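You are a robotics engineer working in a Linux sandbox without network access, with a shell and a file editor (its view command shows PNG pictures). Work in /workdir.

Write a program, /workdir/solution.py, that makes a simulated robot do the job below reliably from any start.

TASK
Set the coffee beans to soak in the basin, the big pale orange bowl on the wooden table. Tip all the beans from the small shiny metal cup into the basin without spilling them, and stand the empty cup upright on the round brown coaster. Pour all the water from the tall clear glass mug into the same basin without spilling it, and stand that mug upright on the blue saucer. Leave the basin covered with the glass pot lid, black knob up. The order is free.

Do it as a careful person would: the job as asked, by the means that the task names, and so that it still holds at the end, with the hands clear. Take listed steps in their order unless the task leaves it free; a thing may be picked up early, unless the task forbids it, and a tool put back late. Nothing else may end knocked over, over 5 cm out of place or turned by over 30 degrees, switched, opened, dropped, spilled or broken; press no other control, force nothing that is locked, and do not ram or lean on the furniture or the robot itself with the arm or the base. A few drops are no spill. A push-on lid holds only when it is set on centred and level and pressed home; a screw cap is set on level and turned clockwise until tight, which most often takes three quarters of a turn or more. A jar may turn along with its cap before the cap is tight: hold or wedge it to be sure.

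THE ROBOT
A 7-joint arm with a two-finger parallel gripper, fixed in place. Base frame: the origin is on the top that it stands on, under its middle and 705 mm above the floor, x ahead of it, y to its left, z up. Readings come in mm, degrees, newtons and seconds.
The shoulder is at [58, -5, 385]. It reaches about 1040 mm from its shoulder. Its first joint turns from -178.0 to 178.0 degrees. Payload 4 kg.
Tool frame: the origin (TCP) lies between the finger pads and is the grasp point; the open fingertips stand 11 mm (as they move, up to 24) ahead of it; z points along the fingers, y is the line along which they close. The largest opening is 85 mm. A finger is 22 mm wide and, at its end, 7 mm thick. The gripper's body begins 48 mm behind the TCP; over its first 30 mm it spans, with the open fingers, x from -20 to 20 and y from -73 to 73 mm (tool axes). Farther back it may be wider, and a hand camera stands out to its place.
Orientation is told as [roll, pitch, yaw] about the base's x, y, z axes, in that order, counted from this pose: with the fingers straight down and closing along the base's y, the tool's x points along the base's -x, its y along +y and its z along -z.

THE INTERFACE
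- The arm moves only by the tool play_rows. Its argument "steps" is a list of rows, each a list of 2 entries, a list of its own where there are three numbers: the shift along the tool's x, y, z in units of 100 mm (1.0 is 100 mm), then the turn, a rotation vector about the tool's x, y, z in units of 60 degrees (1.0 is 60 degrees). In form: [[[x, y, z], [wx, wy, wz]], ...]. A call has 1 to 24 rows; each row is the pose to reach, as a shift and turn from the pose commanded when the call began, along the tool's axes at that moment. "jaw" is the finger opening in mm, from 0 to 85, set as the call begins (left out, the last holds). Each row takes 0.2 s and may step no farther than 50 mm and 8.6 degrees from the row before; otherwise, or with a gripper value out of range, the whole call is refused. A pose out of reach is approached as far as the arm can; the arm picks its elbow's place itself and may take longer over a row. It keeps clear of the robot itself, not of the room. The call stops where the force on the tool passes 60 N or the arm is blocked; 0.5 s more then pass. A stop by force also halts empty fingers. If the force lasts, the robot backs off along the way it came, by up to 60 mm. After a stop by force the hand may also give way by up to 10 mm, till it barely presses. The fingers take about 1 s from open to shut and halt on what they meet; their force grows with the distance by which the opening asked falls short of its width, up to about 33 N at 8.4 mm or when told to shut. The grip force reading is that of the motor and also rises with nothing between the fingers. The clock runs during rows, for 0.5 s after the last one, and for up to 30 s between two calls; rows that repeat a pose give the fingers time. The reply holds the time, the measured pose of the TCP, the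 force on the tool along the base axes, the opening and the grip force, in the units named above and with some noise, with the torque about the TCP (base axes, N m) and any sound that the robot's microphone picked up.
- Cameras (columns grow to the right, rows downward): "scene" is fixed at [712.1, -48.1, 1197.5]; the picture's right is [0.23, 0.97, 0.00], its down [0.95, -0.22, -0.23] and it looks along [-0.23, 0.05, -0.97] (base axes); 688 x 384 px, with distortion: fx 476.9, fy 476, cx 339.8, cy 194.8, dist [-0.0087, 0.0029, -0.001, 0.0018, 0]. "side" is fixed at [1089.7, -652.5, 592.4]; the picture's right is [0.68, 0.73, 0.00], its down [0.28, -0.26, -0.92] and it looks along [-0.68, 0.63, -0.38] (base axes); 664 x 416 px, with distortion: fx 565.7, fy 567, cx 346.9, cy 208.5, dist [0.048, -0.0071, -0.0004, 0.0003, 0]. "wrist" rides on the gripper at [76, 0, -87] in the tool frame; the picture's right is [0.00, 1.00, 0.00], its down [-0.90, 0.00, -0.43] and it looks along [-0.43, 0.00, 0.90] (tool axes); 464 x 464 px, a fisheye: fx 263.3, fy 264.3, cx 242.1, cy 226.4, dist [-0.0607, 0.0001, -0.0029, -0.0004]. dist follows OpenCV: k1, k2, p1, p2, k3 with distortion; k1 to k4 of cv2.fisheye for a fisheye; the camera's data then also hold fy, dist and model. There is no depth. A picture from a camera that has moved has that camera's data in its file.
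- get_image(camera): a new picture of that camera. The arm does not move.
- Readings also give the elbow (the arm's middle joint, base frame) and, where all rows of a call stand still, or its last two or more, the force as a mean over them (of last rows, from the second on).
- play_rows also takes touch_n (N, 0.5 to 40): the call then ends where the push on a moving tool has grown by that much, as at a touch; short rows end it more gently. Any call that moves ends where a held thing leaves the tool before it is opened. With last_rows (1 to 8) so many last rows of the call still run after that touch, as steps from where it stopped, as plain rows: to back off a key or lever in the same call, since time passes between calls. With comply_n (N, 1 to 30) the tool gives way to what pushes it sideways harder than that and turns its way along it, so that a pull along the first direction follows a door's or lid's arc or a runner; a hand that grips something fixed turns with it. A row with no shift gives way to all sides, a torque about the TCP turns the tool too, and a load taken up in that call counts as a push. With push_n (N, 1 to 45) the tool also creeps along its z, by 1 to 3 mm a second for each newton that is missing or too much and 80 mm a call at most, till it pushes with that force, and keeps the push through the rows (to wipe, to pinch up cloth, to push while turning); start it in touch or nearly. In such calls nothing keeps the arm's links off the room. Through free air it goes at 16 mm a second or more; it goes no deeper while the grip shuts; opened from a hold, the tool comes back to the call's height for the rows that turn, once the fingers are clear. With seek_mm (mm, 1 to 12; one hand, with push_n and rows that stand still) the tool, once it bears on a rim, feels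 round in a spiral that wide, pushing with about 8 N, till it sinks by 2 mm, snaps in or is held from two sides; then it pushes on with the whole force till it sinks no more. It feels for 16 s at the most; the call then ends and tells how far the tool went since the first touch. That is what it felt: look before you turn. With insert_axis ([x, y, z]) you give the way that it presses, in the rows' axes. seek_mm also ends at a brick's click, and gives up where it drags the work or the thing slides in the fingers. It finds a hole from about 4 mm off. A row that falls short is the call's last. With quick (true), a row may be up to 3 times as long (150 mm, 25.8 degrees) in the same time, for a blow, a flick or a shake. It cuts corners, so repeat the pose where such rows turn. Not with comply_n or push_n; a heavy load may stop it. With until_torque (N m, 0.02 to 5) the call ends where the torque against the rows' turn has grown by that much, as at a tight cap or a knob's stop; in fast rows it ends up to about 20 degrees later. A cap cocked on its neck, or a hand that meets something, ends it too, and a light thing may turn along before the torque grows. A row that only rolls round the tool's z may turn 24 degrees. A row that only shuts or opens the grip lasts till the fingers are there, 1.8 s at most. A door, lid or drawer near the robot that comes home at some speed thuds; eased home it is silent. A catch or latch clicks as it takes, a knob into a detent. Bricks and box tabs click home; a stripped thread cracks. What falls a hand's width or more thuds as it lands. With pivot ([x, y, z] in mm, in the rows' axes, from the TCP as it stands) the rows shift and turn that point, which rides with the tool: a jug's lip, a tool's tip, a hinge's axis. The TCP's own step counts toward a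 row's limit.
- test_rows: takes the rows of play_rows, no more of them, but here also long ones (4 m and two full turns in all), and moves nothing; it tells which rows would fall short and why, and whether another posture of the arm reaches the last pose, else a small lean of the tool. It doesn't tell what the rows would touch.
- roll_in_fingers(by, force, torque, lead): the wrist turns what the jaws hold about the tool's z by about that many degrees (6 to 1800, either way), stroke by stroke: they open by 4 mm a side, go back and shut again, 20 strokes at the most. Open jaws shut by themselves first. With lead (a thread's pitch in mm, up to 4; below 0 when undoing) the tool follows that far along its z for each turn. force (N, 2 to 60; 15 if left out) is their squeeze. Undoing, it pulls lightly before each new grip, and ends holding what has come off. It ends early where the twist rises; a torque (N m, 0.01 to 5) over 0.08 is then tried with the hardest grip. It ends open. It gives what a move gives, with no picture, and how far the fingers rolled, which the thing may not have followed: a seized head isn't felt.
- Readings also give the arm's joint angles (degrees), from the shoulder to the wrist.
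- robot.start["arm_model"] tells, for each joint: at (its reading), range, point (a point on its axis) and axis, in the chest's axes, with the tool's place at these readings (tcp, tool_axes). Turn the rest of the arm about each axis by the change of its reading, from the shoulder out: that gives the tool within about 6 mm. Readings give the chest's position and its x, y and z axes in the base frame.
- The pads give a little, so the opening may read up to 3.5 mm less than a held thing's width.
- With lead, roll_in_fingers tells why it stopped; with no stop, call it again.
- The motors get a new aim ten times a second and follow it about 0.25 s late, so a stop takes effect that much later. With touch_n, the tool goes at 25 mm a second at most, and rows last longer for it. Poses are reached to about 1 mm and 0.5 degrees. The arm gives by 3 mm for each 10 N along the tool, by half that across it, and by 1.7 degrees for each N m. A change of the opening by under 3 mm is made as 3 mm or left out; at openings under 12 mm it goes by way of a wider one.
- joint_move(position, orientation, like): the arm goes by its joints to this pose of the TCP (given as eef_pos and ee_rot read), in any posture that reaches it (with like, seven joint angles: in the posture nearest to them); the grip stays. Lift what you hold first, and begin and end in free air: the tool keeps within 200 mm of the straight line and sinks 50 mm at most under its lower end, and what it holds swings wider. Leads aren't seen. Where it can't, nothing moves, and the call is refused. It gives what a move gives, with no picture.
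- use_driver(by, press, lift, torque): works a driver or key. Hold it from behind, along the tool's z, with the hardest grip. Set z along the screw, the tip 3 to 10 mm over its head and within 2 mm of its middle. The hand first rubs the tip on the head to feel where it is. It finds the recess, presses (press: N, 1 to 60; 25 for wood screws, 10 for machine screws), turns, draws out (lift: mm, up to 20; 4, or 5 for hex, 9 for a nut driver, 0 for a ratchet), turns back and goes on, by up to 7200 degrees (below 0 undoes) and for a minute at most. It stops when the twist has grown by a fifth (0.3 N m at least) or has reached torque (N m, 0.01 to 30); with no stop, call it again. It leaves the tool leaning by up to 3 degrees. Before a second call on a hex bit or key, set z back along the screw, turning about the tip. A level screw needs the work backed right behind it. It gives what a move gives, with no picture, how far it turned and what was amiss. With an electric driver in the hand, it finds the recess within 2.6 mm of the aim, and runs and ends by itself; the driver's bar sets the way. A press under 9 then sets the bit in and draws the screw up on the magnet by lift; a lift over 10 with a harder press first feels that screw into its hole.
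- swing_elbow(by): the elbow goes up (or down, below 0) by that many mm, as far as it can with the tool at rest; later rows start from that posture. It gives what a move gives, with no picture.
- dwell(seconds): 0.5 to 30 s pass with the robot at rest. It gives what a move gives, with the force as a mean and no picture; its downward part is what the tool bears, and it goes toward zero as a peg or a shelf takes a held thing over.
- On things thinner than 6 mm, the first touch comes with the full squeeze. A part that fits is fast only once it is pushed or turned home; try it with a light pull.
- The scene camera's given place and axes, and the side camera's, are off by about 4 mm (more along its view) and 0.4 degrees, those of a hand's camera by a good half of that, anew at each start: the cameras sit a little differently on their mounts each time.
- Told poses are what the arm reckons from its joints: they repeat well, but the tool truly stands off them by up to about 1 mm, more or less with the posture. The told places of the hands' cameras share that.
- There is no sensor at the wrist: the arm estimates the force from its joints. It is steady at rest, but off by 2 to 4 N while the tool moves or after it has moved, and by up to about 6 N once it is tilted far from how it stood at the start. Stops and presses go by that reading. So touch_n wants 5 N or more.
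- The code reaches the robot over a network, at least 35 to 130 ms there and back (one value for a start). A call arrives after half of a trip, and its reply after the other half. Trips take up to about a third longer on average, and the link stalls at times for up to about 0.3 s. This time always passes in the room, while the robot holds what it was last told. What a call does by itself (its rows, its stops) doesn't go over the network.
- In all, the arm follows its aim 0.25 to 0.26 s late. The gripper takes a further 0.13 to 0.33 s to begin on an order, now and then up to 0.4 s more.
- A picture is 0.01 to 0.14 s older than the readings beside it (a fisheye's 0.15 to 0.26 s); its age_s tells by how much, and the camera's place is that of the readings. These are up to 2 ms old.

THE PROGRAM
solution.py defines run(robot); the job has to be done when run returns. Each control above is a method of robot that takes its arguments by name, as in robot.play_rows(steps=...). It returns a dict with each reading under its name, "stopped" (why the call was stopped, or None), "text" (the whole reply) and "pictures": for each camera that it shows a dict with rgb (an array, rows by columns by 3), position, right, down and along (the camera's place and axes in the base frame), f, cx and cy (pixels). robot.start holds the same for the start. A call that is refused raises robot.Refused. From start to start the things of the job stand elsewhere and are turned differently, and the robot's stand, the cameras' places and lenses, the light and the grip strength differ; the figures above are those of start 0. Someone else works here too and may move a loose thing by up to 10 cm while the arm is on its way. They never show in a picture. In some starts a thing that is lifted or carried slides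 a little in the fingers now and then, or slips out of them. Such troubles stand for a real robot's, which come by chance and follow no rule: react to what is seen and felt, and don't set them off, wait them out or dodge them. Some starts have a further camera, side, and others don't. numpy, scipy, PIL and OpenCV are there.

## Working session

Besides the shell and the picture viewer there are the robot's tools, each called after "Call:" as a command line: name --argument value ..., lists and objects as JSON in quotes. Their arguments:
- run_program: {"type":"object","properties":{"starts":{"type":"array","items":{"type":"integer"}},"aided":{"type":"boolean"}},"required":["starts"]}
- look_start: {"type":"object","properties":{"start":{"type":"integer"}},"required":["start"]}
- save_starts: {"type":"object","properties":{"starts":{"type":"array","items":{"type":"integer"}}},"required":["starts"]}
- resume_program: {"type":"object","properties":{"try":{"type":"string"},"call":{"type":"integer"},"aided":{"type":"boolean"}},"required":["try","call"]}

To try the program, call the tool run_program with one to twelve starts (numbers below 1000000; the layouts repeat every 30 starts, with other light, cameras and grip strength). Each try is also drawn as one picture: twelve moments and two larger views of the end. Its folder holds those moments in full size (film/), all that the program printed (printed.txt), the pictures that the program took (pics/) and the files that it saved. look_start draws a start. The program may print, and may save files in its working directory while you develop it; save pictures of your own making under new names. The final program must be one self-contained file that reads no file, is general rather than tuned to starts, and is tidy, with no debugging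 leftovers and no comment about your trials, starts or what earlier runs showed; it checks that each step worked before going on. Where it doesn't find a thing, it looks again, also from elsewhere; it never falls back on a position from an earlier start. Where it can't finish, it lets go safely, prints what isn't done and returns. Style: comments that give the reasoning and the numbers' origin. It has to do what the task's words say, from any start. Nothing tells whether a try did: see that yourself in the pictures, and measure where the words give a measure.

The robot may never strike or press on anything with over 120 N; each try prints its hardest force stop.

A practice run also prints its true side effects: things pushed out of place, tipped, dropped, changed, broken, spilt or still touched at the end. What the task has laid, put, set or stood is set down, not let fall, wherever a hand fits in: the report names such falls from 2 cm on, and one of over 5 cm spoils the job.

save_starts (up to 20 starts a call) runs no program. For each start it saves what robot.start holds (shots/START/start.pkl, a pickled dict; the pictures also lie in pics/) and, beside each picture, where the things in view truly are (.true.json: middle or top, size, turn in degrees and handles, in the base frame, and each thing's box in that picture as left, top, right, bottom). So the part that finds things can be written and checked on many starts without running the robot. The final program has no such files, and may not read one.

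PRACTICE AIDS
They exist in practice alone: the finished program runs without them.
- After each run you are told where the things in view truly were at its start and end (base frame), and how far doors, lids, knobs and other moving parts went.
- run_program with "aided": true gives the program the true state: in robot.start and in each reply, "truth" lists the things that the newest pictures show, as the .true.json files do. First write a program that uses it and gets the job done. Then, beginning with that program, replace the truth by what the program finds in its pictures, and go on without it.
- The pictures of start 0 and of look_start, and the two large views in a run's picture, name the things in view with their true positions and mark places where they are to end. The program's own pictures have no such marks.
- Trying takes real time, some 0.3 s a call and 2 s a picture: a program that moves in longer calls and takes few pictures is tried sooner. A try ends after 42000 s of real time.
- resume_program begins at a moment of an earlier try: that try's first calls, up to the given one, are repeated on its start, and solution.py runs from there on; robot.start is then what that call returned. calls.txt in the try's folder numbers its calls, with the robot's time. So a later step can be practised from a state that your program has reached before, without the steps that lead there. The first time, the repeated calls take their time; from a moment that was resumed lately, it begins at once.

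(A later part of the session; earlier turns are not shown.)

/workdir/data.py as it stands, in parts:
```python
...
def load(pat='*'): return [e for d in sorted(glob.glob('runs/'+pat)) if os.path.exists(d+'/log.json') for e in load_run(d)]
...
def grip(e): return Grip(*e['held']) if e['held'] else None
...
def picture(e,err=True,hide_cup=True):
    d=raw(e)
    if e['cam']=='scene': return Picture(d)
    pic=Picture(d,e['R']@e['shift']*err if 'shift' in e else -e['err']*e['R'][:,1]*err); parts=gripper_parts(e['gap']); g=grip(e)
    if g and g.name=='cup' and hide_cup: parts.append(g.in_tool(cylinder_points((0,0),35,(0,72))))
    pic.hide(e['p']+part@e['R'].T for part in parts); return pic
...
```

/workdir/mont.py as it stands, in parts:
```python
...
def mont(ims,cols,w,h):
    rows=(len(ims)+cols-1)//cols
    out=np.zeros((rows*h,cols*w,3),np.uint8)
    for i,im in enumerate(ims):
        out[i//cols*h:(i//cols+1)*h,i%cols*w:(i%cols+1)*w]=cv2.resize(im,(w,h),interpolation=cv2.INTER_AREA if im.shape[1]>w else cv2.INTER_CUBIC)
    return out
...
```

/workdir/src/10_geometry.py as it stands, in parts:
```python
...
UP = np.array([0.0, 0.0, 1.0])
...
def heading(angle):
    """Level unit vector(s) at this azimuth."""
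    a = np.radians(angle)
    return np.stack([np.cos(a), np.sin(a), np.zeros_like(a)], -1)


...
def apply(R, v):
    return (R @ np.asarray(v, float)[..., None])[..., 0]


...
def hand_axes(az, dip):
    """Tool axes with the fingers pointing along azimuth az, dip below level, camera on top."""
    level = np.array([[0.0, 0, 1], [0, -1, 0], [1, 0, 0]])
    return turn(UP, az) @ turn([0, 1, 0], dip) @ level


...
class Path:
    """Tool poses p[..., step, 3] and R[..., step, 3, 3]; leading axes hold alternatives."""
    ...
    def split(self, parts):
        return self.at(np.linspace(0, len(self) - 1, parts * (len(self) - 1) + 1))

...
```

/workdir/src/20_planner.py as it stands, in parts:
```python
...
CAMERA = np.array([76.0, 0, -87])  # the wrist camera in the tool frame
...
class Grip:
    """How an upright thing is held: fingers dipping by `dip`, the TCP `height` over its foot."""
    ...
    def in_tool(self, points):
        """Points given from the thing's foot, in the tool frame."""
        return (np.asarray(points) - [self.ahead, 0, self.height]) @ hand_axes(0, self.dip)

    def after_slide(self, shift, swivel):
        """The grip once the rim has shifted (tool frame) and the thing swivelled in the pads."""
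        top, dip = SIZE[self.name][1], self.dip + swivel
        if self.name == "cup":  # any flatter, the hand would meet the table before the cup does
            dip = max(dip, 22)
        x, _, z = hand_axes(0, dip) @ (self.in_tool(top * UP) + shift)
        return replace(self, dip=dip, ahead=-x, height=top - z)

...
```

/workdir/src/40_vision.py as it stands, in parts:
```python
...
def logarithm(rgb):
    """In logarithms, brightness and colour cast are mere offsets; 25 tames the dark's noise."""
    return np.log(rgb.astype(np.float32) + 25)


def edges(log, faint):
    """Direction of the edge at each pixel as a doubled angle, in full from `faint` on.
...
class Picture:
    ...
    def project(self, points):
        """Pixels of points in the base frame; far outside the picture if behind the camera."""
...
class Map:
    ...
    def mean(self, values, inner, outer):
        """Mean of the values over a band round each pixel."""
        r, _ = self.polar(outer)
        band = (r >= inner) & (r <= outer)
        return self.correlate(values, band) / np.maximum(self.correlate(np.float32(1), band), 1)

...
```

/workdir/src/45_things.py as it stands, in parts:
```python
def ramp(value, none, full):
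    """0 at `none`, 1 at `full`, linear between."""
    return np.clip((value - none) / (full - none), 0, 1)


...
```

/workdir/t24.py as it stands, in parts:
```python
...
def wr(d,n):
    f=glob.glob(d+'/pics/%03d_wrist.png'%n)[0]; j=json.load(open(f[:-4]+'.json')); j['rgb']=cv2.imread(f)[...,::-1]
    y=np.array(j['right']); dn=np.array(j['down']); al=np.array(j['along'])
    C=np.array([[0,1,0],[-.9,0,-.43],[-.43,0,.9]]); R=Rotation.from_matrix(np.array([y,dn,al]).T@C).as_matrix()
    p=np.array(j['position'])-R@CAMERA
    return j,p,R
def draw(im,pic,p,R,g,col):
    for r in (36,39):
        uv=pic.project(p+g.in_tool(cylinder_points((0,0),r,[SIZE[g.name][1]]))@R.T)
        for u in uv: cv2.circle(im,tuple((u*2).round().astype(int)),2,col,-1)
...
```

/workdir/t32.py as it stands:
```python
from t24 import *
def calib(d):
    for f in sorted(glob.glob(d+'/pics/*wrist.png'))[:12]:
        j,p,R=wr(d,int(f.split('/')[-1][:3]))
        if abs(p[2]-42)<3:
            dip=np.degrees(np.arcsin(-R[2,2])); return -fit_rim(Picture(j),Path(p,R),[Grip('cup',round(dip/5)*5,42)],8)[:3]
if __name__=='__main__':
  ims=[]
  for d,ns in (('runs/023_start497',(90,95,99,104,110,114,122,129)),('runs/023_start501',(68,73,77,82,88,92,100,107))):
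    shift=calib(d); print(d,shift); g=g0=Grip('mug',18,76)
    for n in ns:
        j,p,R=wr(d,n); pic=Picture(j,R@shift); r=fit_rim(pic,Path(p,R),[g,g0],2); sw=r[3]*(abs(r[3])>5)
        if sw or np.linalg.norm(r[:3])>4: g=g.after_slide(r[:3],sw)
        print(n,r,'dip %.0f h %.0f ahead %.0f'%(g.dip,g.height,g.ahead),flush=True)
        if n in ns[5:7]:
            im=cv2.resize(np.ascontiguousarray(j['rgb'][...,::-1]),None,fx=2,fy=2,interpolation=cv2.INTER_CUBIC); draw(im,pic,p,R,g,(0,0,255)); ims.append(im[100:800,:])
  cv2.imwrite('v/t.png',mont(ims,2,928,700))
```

View /workdir/v/t.png

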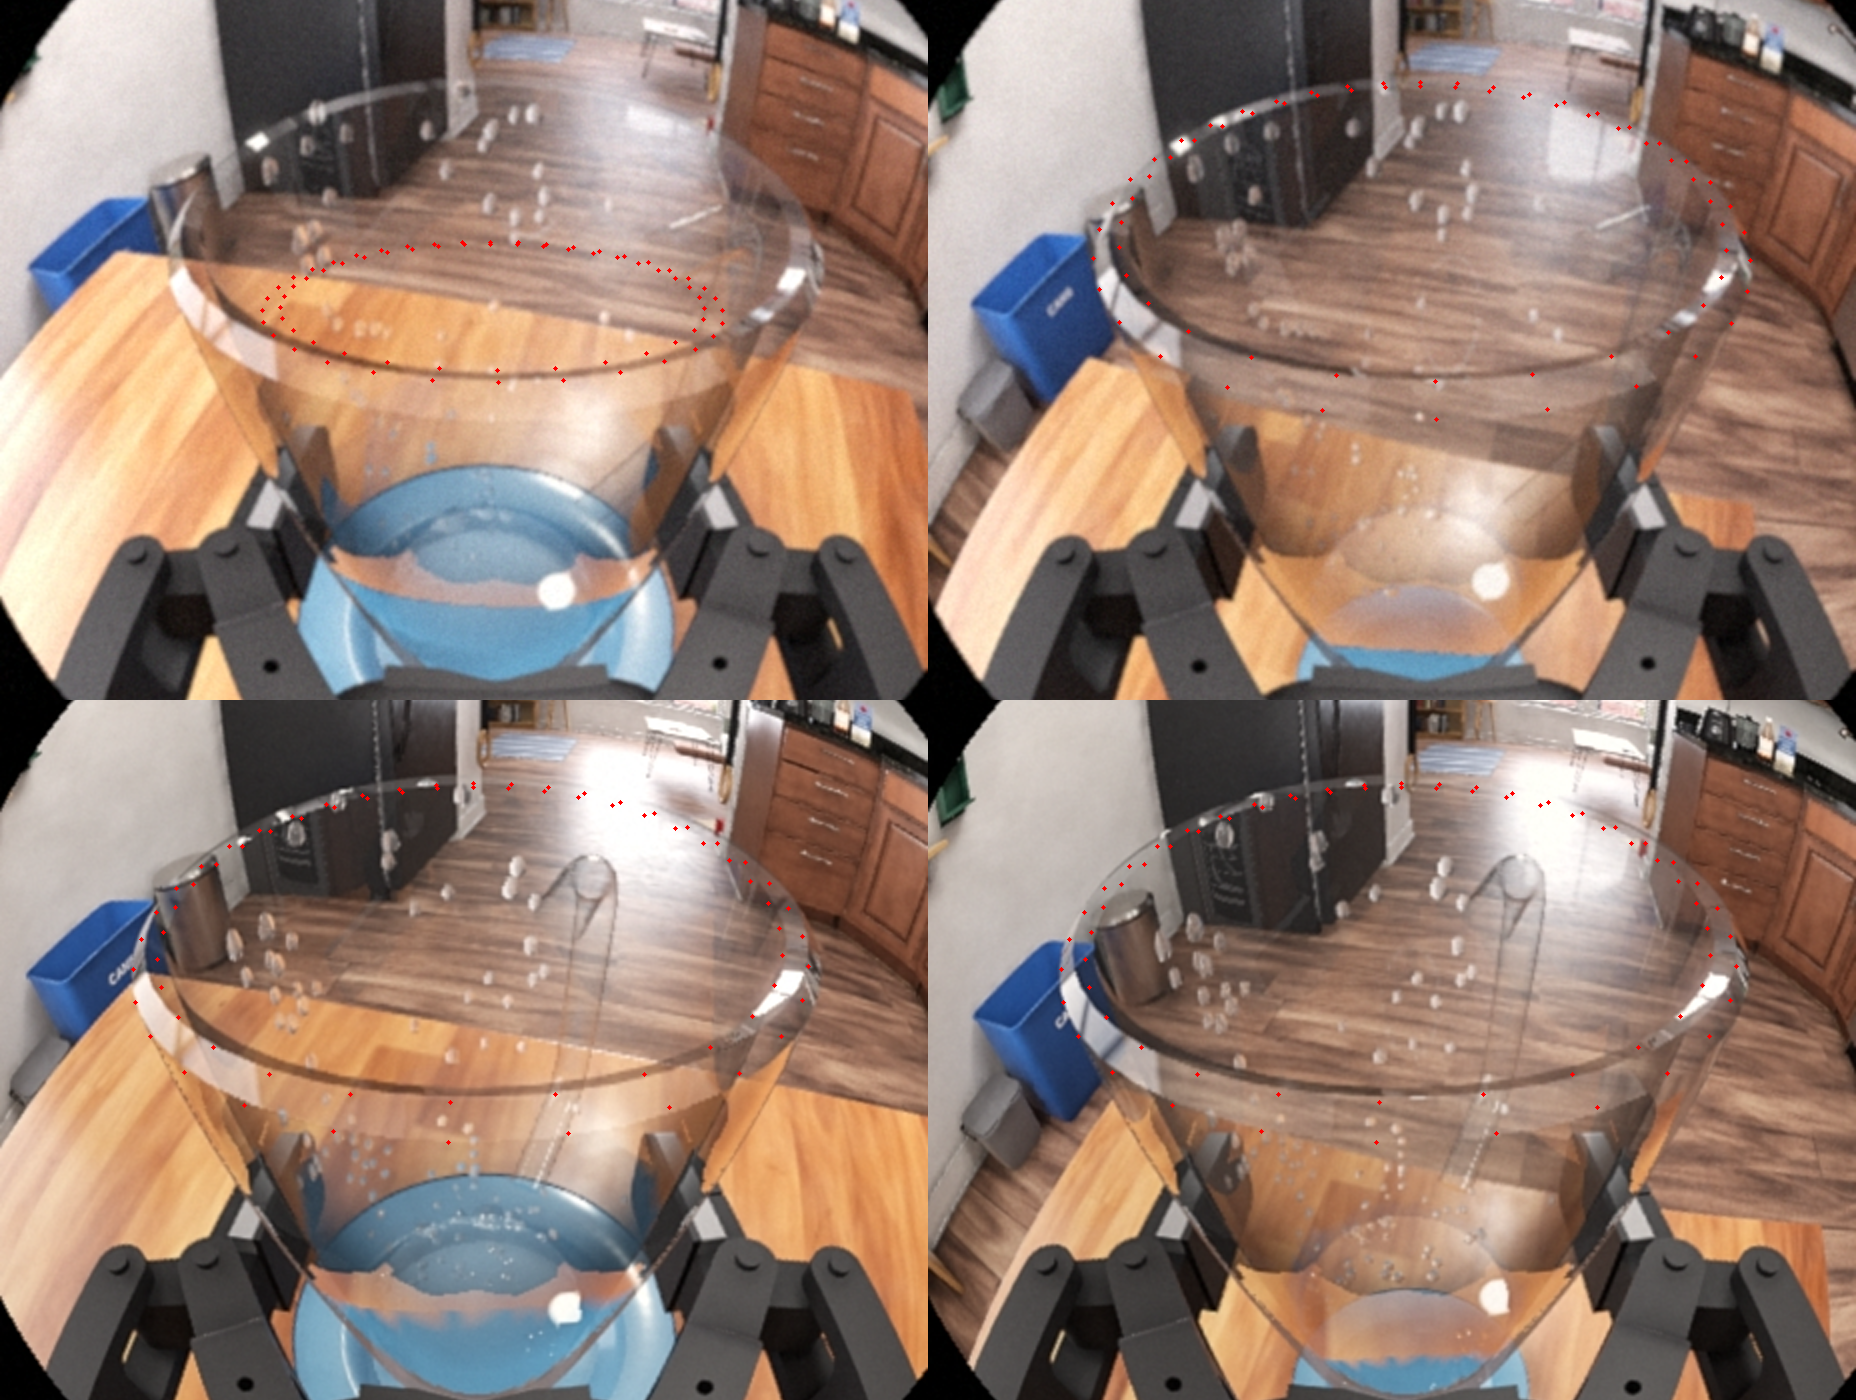

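```bash
cd /workdir && cat > t33.py <<'E'
from t32 import *
RAD=(36,39,32,43)
def features(picture,hand,poses,smooth):
    """[pose, ring, field(fine,broad), weight(len,even,turn)]"""
    axes=hand_axes(0,poses[:,3]); F=np.zeros((len(poses),4,2,3),np.float32)
    for part in np.array_split(np.arange(len(poses)),1+len(poses)//3000):
        unit=heading(np.arange(0,360,4))@axes[part]
        for k,radius in enumerate(RAD):
            uv=picture.project(hand.p[0]+(poses[part,None,:3]+radius*unit)@hand.R[0].T)
            al=np.roll(uv,-1,1)-np.roll(uv,1,1); l=np.hypot(al[...,0],al[...,1])+1e-6; x,y=al[...,0]/l,al[...,1]/l
            c2,s2=y*y-x*x,-2*x*y; t=np.abs(np.roll(x,1,1)*np.roll(y,-1,1)-np.roll(y,1,1)*np.roll(x,-1,1))+1e-6
            v=cv2.remap(smooth,uv,None,cv2.INTER_LINEAR)
            for j in (0,1):
                f=v[...,2*j]*c2+v[...,2*j+1]*s2
                F[part,k,j]=np.c_[(f*l).sum(1)/l.sum(1),f.mean(1),(f*t).sum(1)/t.sum(1)]
    lie=apply(axes,poses[:,:3]); return F,ramp(axes[:,2]@CAMERA-lie[:,2],5,20)*(lie[:,2]>5)
def W(neg,hp,w): return np.einsum('i,j,k->ijk',[.5,.5,-neg,-neg],[1,-hp],w)
V={'cur':W(.35,0,(1,0,0)),'hp':W(.35,1,(1,0,0)),'hp0':W(0,1,(1,0,0)),'mix':W(.35,0,(.5,0,.5)),'hpmix':W(.2,1,(.6,0,.4)),'turn':W(.35,0,(0,0,1))}
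def cands(picture,hand,grip):
    seeds=np.array([[*grip.in_tool(z*UP),grip.dip] for z in (150,105) if z==150 or z>grip.height])
    field=np.dstack(edges(logarithm(picture.rgb),0.012)); broad=cv2.GaussianBlur(field,(0,0),9)
    def sm(b): return np.dstack([cv2.GaussianBlur(field,(0,0),b),broad])
    def grid(c,spans,steps): return (c[:,None]+np.array(list(itertools.product(*(np.arange(-a,a+b/2,b) for a,b in zip(spans,steps)))))).reshape(-1,4)
    P0=grid(seeds,(27,2,16,21),(1.5,2,2,3)); F0,s0=features(picture,hand,P0,sm(2.5)); res={}; f1,f2=sm(1.2),sm(1)
    lie=np.c_[apply(hand_axes(0,P0[:,3]),P0[:,:3]),P0[:,3]]; prior=np.abs(lie-[-grip.ahead,0,150-grip.height,grip.dip])@[.004,0,.001,.002]
    for v,w in V.items():
        s=np.tensordot(F0,w,3)*s0-prior/2; best=np.empty((10,4))
        for m in best: m[:]=P0[s.argmax()]; s[np.abs(P0-m).max(1)<4.5]=-1
        for spans,steps,f in (((1.5,1.5,1.5,2.4),(.75,1.5,.75,2.4),f1),((.4,.6,.4,1),(.4,.6,.4,1),f2)):
            P=grid(best,spans,steps); F,ok=features(picture,hand,P,f); sc=(np.tensordot(F,w,3)*ok).reshape(len(best),-1); k=np.arange(len(best))*sc.shape[1]+sc.argmax(1); best=P[k]
        res[v]=(best-seeds[0],sc.max(1),F[k],ok[k])
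    return res
def unaided():
    for d in sorted(glob.glob('runs/01[56]_*')+glob.glob('runs/02[123]_*')):
        g=None; L=[]
        for f in sorted(glob.glob(d+'/pics/*wrist.png')):
            n=int(f.split('/')[-1][:3]); j,p,R=wr(d,n); dip=np.degrees(np.arcsin(-R[2,2]))
            if not g and abs(dip-18)<2 and min(abs(p[2]-197),abs(p[2]-213))<4: g=Grip('mug',18,76 if p[2]<205 else 92)
            if g:
                L.append((d,n,g))
                if p[2]<150: g=None
        yield from L[:14]
if __name__=='__main__':
    part=int(sys.argv[1]); out=[]; shifts={}
    A=[e for e in load('0*') if e['cam']=='wrist' and e.get('held') and e['held'][0]=='mug' and 'shift' in e and 'mug' in e.get('seen',[]) and e['held'][2]<130]
    U=list(unaided()); print(len(A),len(U),flush=True); t=time.time()
    for i,(d,n,g) in enumerate(U[::-1][part::2]):
        if d not in shifts: shifts[d]=calib(d)
        if shifts[d] is None: continue
        j,p,R=wr(d,n); out.append(((d,n,g.height,shifts[d]),cands(Picture(j,R@shifts[d]),Path(p,R),g)))
        if i%20==0: print(i,time.time()-t,flush=True); pickle.dump(out,open('v/e%d.pkl'%part,'wb'))
    for e in A[part::2]: out.append((e,cands(picture(e),Path(e['p'],e['R']),grip(e))))
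    pickle.dump(out,open('v/e%d.pkl'%part,'wb')); print('done')
E
OMP_NUM_THREADS=1 python3 t33.py 0 > o1.txt 2>&1 & OMP_NUM_THREADS=1 python3 t33.py 1 > o2.txt 2>&1; wait; cat o1.txt o2.txt
```

```text
Still running in the background as job /tmp/bash_jobs.1000/98d140baa554 (pid 10313).
```

```bash
cd /workdir && cat o1.txt o2.txt
```

```text
115 343
0 4.552234172821045
20 66.1417965888977
40 126.56828665733337
60 188.27957558631897
80 243.67084312438965
100 304.27022981643677
120 363.09764790534973
140 426.21897530555725
160 490.36451053619385
115 343
0 4.417571783065796
20 65.5611310005188
40 126.20521402359009
60 189.0592246055603
80 243.80458116531372
100 304.5429918766022
120 365.8328433036804
140 428.1866340637207
160 493.9841833114624
```

```bash
cd /workdir && cat > t34.py <<'E'
from t33 import *
C=pickle.load(open('v/e0.pkl','rb'))+pickle.load(open('v/e1.pkl','rb'))
def err(e,o):
    g=grip(e); t=e['truth']['mug']; A=hand_axes(0,g.dip+o[3]); rim=g.in_tool(150*UP)+o[:3]
    c=e['p']+e['R']@(rim+(-75*UP+19.5*heading(g.handle))@A); tilt=np.degrees(np.arccos(min((e['R']@A[2])[2],1)))
    d=(c-t['centre'])@e['R']; return np.hypot(d[0],d[2]),abs(tilt-t['tilt'])
def lie(g,o):
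    o=np.atleast_2d(o); A=hand_axes(0,g.dip+o[:,3]); v=apply(A,g.in_tool(150*UP)+o[:,:3]); return np.c_[-v[:,0]-g.ahead,150-v[:,2]-g.height,o[:,3]]
D=[]
for e,res in C:
    o=np.vstack([r[0] for r in res.values()]); F=np.vstack([r[2] for r in res.values()]); ok=np.hstack([r[3] for r in res.values()])
    if isinstance(e,dict):
        g=grip(e); er=np.array([err(e,x) for x in o]); good=(er[:,0]<8)&(er[:,1]<7); gross=(er[:,0]>12)|(er[:,1]>11); l=lie(g,o); name=tag(e)
    else:
        l=lie(Grip('mug',18,e[2]),o); name=e[0].split('start')[1]+':%d'%e[1]
        good=(np.abs(l[:,0])<7)&(l[:,1]>-7)&(l[:,1]<18)&(l[:,2]>-5)&(l[:,2]<16); gross=(np.abs(l[:,0])>12)|(l[:,2]<-10)|(l[:,1]>30)|(l[:,1]<-12)
    D.append((name,o,F,ok,l,good,gross,e))
def judge(w,pr,show=False):
    M=[];T=[]
    for name,o,F,ok,l,good,gross,e in D:
        raw=np.tensordot(F,w,3)*ok; s=raw-np.abs(l)@pr
        if good.any() and gross.any(): M.append((s[good].max()-s[gross].max(),name,l[gross][s[gross].argmax()])); T.append(raw[good].max())
    M.sort(key=lambda m:m[0]); T=np.median(T); m=np.array([x[0] for x in M])/T
    return T,m,M
if __name__=='__main__':
  print(len(D))
  for v,w in V.items():
    for k in (0,1):
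        T=judge(w,np.zeros(3))[0]; T,m,M=judge(w,k*np.array([.004,.001,.002])*T/.46)
        print(v,k,'true %.2f'%T,'neg',(m<0).sum(),'<10%%:%d'%(m<.1).sum(),'pct',(100*np.percentile(m,(1,3,10,50))).round(),[(x[1],int(100*x[0]/T)) for x in M[:7]])
E
python3 t34.py
```

```text
458
cur 0 true 0.46 neg 25 <10%:64 pct [-16.  -8.   7.  25.] [('454:84', -34), ('454:115', -27), ('454:87', -21), ('464:94', -19), ('497:114', -18), ('452:71', -14), ('501:92', -14)]
cur 1 true 0.46 neg 6 <10%:22 pct [-2.  5. 19. 39.] [('454:115', -14), ('454:87', -12), ('448:88', -3), ('17/304:31', -2), ('454:84', -2), ('13/64:59', -1), ('497:114', 1)]
hp 0 true 0.31 neg 60 <10%:117 pct [-21. -16.  -3.  24.] [('452:71', -33), ('454:87', -30), ('452:71', -25), ('134:79', -25), ('14/64:59', -21), ('489:83', -20), ('14/7:82', -20)]
hp 1 true 0.31 neg 16 <10%:40 pct [-6. -0. 12. 37.] [('454:87', -22), ('452:71', -15), ('452:71', -12), ('134:79', -9), ('489:83', -6), ('448:88', -5), ('17/304:31', -4)]
hp0 0 true 0.28 neg 19 <10%:60 pct [-8. -3.  7. 29.] [('454:84', -32), ('454:87', -24), ('464:94', -17), ('14/7:82', -16), ('454:115', -8), ('464:160', -7), ('18/4:79', -6)]
hp0 1 true 0.28 neg 4 <10%:17 pct [ 2.  8. 19. 41.] [('454:87', -19), ('454:84', -6), ('448:88', -1), ('464:94', -1), ('14/7:82', 1), ('17/304:35', 2), ('454:100', 2)]
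mix 0 true 0.46 neg 22 <10%:54 pct [-11.  -4.   8.  25.] [('454:84', -41), ('454:87', -26), ('454:115', -26), ('464:94', -19), ('13/64:59', -14), ('18/4:60', -7), ('452:71', -7)]
mix 1 true 0.46 neg 6 <10%:15 pct [-1. 10. 20. 39.] [('454:115', -15), ('454:87', -12), ('454:84', -6), ('17/304:31', -2), ('13/64:59', -1), ('448:88', 0), ('503:80', 2)]
hpmix 0 true 0.28 neg 33 <10%:86 pct [-19.  -9.   3.  27.] [('454:87', -27), ('454:84', -27), ('454:115', -21), ('452:71', -20), ('302:77', -20), ('452:71', -17), ('134:79', -14)]
hpmix 1 true 0.28 neg 7 <10%:24 pct [-2.  3. 17. 39.] [('454:87', -20), ('448:88', -5), ('452:71', -4), ('452:71', -3), ('302:77', -2), ('17/304:31', -1), ('134:79', 0)]
turn 0 true 0.45 neg 30 <10%:73 pct [-16.  -4.   5.  23.] [('454:84', -48), ('454:87', -33), ('454:115', -26), ('305:136', -24), ('464:94', -19), ('13/64:59', -13), ('305:132', -9)]
turn 1 true 0.45 neg 8 <10%:19 pct [-2.  6. 19. 36.] [('454:115', -16), ('454:84', -14), ('454:87', -12), ('305:132', -4), ('305:136', -3), ('17/304:31', -1), ('13/64:59', 0)]
```

```bash
cd /workdir && cat > t35.py <<'E'
from t34 import *
ims=[]
for name,o,F,ok,l,good,gross,e in D:
    if name in ('454:84','454:87','454:115','454:100','448:88','464:94','464:160','305:136','503:80'):
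        s=np.tensordot(F,V['mix'],3)*ok; k=s.argmax(); print(name,l[k],'%.2f'%s[k],l[good][s[good].argmax()],'%.2f'%s[good].max())
        j,p,R=wr(e[0],e[1]); pic=Picture(j,R@e[3]); g=Grip('mug',18,e[2]); im=cv2.resize(np.ascontiguousarray(j['rgb'][...,::-1]),None,fx=2,fy=2,interpolation=cv2.INTER_CUBIC)
        draw(im,pic,p,R,g.after_slide(o[k,:3],o[k,3]),(0,0,255)); x=o[good][s[good].argmax()]; draw(im,pic,p,R,g.after_slide(x[:3],x[3]),(0,255,0))
        im=cv2.resize(im[150:750],(640,414),interpolation=cv2.INTER_AREA); cv2.putText(im,name,(3,18),0,.7,(0,255,255),2); ims.append(im)
cv2.imwrite('v/t.png',mont(ims,3,640,414))
E
python3 t35.py
```

```text
503:80 [ 9.3 15.3 -2.6] 0.36 [ 6.2 14.4  2.6] 0.32
464:160 [-4.6 -0.7 15.6] 0.44 [-4.6 -0.7 15.6] 0.44
454:115 [-2.  22.3  9.6] 0.48 [ 4.7 17.4  4.6] 0.25
454:87 [ 27.8  29.6 -22.4] 0.37 [ 2.   2.6 10.6] 0.25
305:136 [-7.6 -3.9  1.4] 0.45 [-3.  -5.3  0. ] 0.38
464:94 [-10.2   2.1  22.4] 0.65 [-1.5  8.  15. ] 0.40
454:100 [-0.6 18.6  2.6] 0.39 [ 5.8 13.5 -2.4] 0.39
454:84 [ 28.   33.6 -24.4] 0.35 [-4.6 16.3  1.4] 0.16
448:88 [ 0.1 21.9  2.6] 0.47 [ 6.4 18.   4.4] 0.35
```

View /workdir/v/t.png

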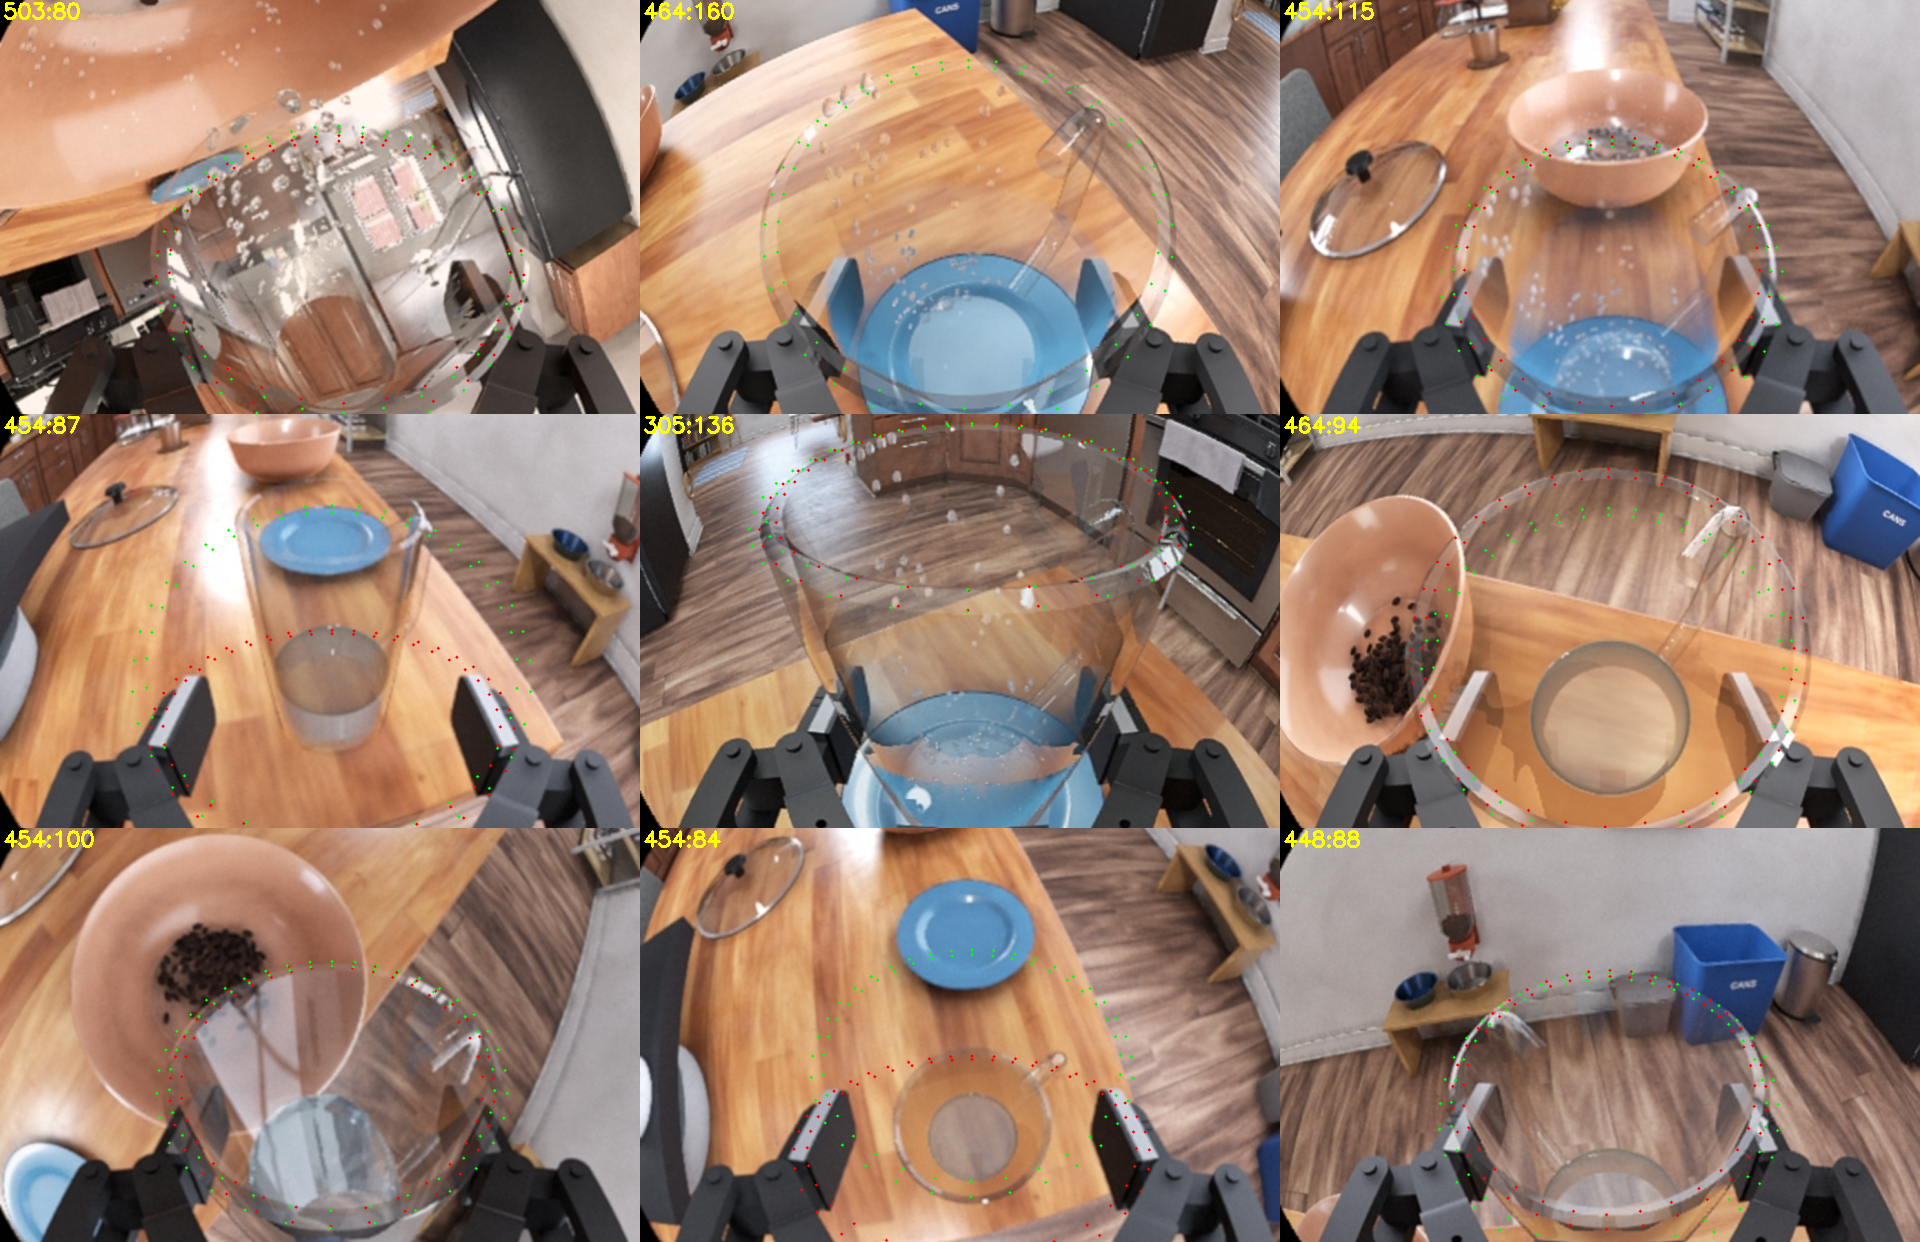

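```bash
cd /workdir && cat > t36.py <<'E'
from t34 import *
import t34
N=[]
for name,o,F,ok,l,good,gross,e in D:
    if name in ('454:84','454:87','17/304:31'): continue
    if name in ('454:115','454:100','448:88','464:94','464:160','305:136','305:132'):
        k=(np.tensordot(F,V['mix'],3)*ok).argmax(); d=np.abs(l-l[k]); good=d.max(1)<5; gross=d.max(1)>11
    N.append((name,o,F,ok,l,good,gross,e))
t34.D[:]=N
if __name__=='__main__':
  R=[]
  for neg,hp,w in itertools.product((0,.15,.35),(0,.5,.75,1),((1,0,0),(0,1,0),(.5,0,.5),(0,.5,.5),(0,0,1))):
    ww=W(neg,hp,w); T=judge(ww,np.zeros(3))[0]; T,m,M=judge(ww,np.array([.004,.001,.002])*T/.46)
    R.append((np.exp(-m/.07).mean(),'neg %.2f hp %.2f %s true %.2f'%(neg,hp,w,T),(m<.1).sum(),(100*np.percentile(m,(0,1,3,10,50))).round(),[(x[1],int(100*x[0]/T)) for x in M[:5]]))
  R.sort(key=lambda r:r[0])
  for i,r in enumerate(R):
    if i<14 or 'neg 0.35 hp 0.00' in r[1]: print('%.4f'%r[0],*r[1:])
E
python3 t36.py
```

```text
0.0272 neg 0.35 hp 0.00 (0, 0.5, 0.5) true 0.45 10 [-6.  6. 13. 23. 41.] [('305:132', -5), ('13/64:59', -2), ('503:80', 3), ('14/64:59', 5), ('305:128', 5)]
0.0294 neg 0.35 hp 0.00 (0, 1, 0) true 0.44 11 [-7.  5. 12. 24. 43.] [('305:132', -7), ('13/64:59', -4), ('13/64:80', 3), ('14/64:59', 3), ('503:80', 4)]
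0.0323 neg 0.35 hp 0.50 (0, 1, 0) true 0.37 14 [-6.  2. 11. 23. 44.] [('305:132', -5), ('13/64:59', -4), ('13/64:80', 0), ('14/64:59', 1), ('322:107', 1)]
0.0332 neg 0.35 hp 0.50 (0, 0.5, 0.5) true 0.37 15 [-4.  3. 10. 22. 41.] [('305:132', -4), ('13/64:59', -2), ('322:107', 1), ('448:96', 1), ('503:80', 2)]
0.0352 neg 0.35 hp 0.00 (0.5, 0, 0.5) true 0.46 10 [-11.   5.  12.  22.  39.] [('305:132', -11), ('13/64:59', -1), ('503:80', 2), ('14/64:59', 4), ('18/4:60', 4)]
0.0369 neg 0.15 hp 0.50 (0, 0.5, 0.5) true 0.37 3 [-15.  11.  15.  23.  42.] [('305:132', -15), ('13/64:59', -1), ('503:80', 8), ('13/61:118', 10), ('305:128', 10)]
0.0382 neg 0.35 hp 0.75 (0, 1, 0) true 0.33 17 [-6.  1.  8. 22. 43.] [('305:132', -5), ('13/64:59', -4), ('13/64:80', -2), ('322:107', -1), ('14/64:59', 0)]
0.0388 neg 0.15 hp 0.00 (0, 0, 1) true 0.48 7 [-14.   9.  14.  20.  37.] [('305:132', -13), ('13/64:59', 0), ('13/45:61', 5), ('13/35:77', 7), ('447:89', 9)]
0.0394 neg 0.15 hp 0.75 (0, 0.5, 0.5) true 0.32 8 [-16.   8.  14.  22.  42.] [('305:132', -15), ('13/64:59', 0), ('503:80', 6), ('454:100', 7), ('448:96', 7)]
0.0407 neg 0.15 hp 0.00 (0, 0.5, 0.5) true 0.48 4 [-15.  10.  13.  21.  38.] [('305:132', -15), ('13/64:59', -1), ('447:89', 4), ('13/35:77', 8), ('13/57:68', 10)]
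0.0408 neg 0.35 hp 0.00 (0, 0, 1) true 0.45 12 [-10.   5.  10.  20.  36.] [('305:132', -10), ('13/64:59', 0), ('448:96', 0), ('503:80', 2), ('305:128', 4)]
0.0418 neg 0.15 hp 0.50 (0, 0, 1) true 0.37 8 [-15.   7.  12.  21.  39.] [('305:132', -14), ('13/64:59', 1), ('13/61:102', 2), ('13/64:87', 3), ('13/45:61', 5)]
0.0466 neg 0.35 hp 0.75 (0, 0.5, 0.5) true 0.33 19 [-4. -1.  7. 20. 41.] [('452:71', -3), ('305:132', -3), ('13/64:59', -3), ('448:96', -2), ('322:107', -1)]
0.0478 neg 0.35 hp 0.50 (0.5, 0, 0.5) true 0.37 13 [-11.   1.  11.  21.  39.] [('305:132', -10), ('452:71', -3), ('13/64:59', -1), ('302:77', -1), ('452:71', 0)]
0.0940 neg 0.35 hp 0.00 (1, 0, 0) true 0.46 17 [-23.   3.  10.  20.  40.] [('305:132', -23), ('13/64:59', -1), ('497:114', 1), ('503:80', 2), ('452:71', 2)]
```

```bash
cd /workdir && cat > t37.py <<'E'
from t36 import *
for neg,hp,w in ((.35,0,(1,0,0)),(.35,0,(0,.5,.5)),(.25,0,(0,.5,.5)),(.2,0,(0,.5,.5)),(.15,0,(0,.5,.5)),(.15,.5,(0,.5,.5))):
    ww=W(neg,hp,w); pr=np.array([.004,.001,.002]); T,m,M=judge(ww,pr); d={}
    for x in M: d.setdefault(x[1],int(100*x[0]/T))
    E=np.array([err(e,o[(np.tensordot(F,ww,3)*ok-np.abs(l)@pr).argmax()]) for name,o,F,ok,l,good,gross,e in N if isinstance(e,dict)])
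    print(neg,hp,w,'%.2f'%T,[d[k] for k in ('452:71','497:114','501:92','14/7:82','13/50:61','13/64:80','14/64:59','14/64:78','18/4:60','17/304:24')],list(d.items())[:7],E.mean(0),E.max(0))
for name,o,F,ok,l,good,gross,e in N:
    if name in ('305:132','305:128','305:136','13/64:59'):
        s=np.tensordot(F,W(.2,0,(0,.5,.5)),3)*ok; k=(s-np.abs(l)@pr).argmax(); print(name,l[k],'%.2f'%s[k],l[s.argmax()],'%.2f'%s.max())
E
python3 t37.py
```

```text
0.35 0 (1, 0, 0) 0.46 [2, 1, 4, 6, 17, 4, 4, 9, 4, 18] [('305:132', -23), ('13/64:59', -1), ('497:114', 1), ('503:80', 2), ('452:71', 2), ('468:106', 3), ('18/4:60', 4)] [3.1 1.3] [21.9 15.6]
0.35 0 (0, 0.5, 0.5) 0.45 [17, 17, 32, 33, 19, 7, 5, 17, 7, 22] [('305:132', -6), ('13/64:59', -2), ('503:80', 4), ('14/64:59', 5), ('305:128', 5), ('322:107', 6), ('448:96', 6)] [3.2 1.4] [21.9 15.6]
0.25 0 (0, 0.5, 0.5) 0.46 [19, 17, 35, 24, 25, 9, 8, 18, 10, 23] [('305:132', -10), ('13/64:59', -2), ('503:80', 7), ('305:128', 8), ('14/64:59', 8), ('447:89', 8), ('13/64:80', 9)] [3.1 1.3] [21.9 15.6]
0.2 0 (0, 0.5, 0.5) 0.47 [20, 17, 37, 20, 27, 12, 10, 18, 11, 23] [('305:132', -12), ('13/64:59', -1), ('447:89', 6), ('305:128', 9), ('13/35:77', 9), ('503:80', 9), ('14/64:59', 10)] [3.1 1.3] [21.9 15.6]
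0.15 0 (0, 0.5, 0.5) 0.48 [22, 17, 36, 16, 29, 14, 12, 19, 13, 24] [('305:132', -14), ('13/64:59', -1), ('447:89', 3), ('13/35:77', 8), ('13/57:68', 9), ('464:84', 9), ('18/27:84', 9)] [3.1 1.3] [21.9 15.6]
0.15 0.5 (0, 0.5, 0.5) 0.37 [20, 21, 45, 22, 32, 16, 13, 23, 15, 25] [('305:132', -18), ('13/64:59', 2), ('13/64:84', 10), ('503:80', 10), ('13/61:118', 11), ('13/35:77', 11), ('305:128', 12)] [2.9 1.2] [8.  5.1]
305:136 [-7.6 -3.9  1.4] 0.45 [-7.6 -3.9  1.4] 0.45
305:128 [-6.3 -3.8  1. ] 0.43 [-6.3 -3.8  1. ] 0.43
305:132 [-7.7 -4.   1.6] 0.44 [-20.7   2.9   6. ] 0.44
13/64:59 [-8.9 27.3 16.4] 0.48 [-9.1 27.7 17. ] 0.48
```

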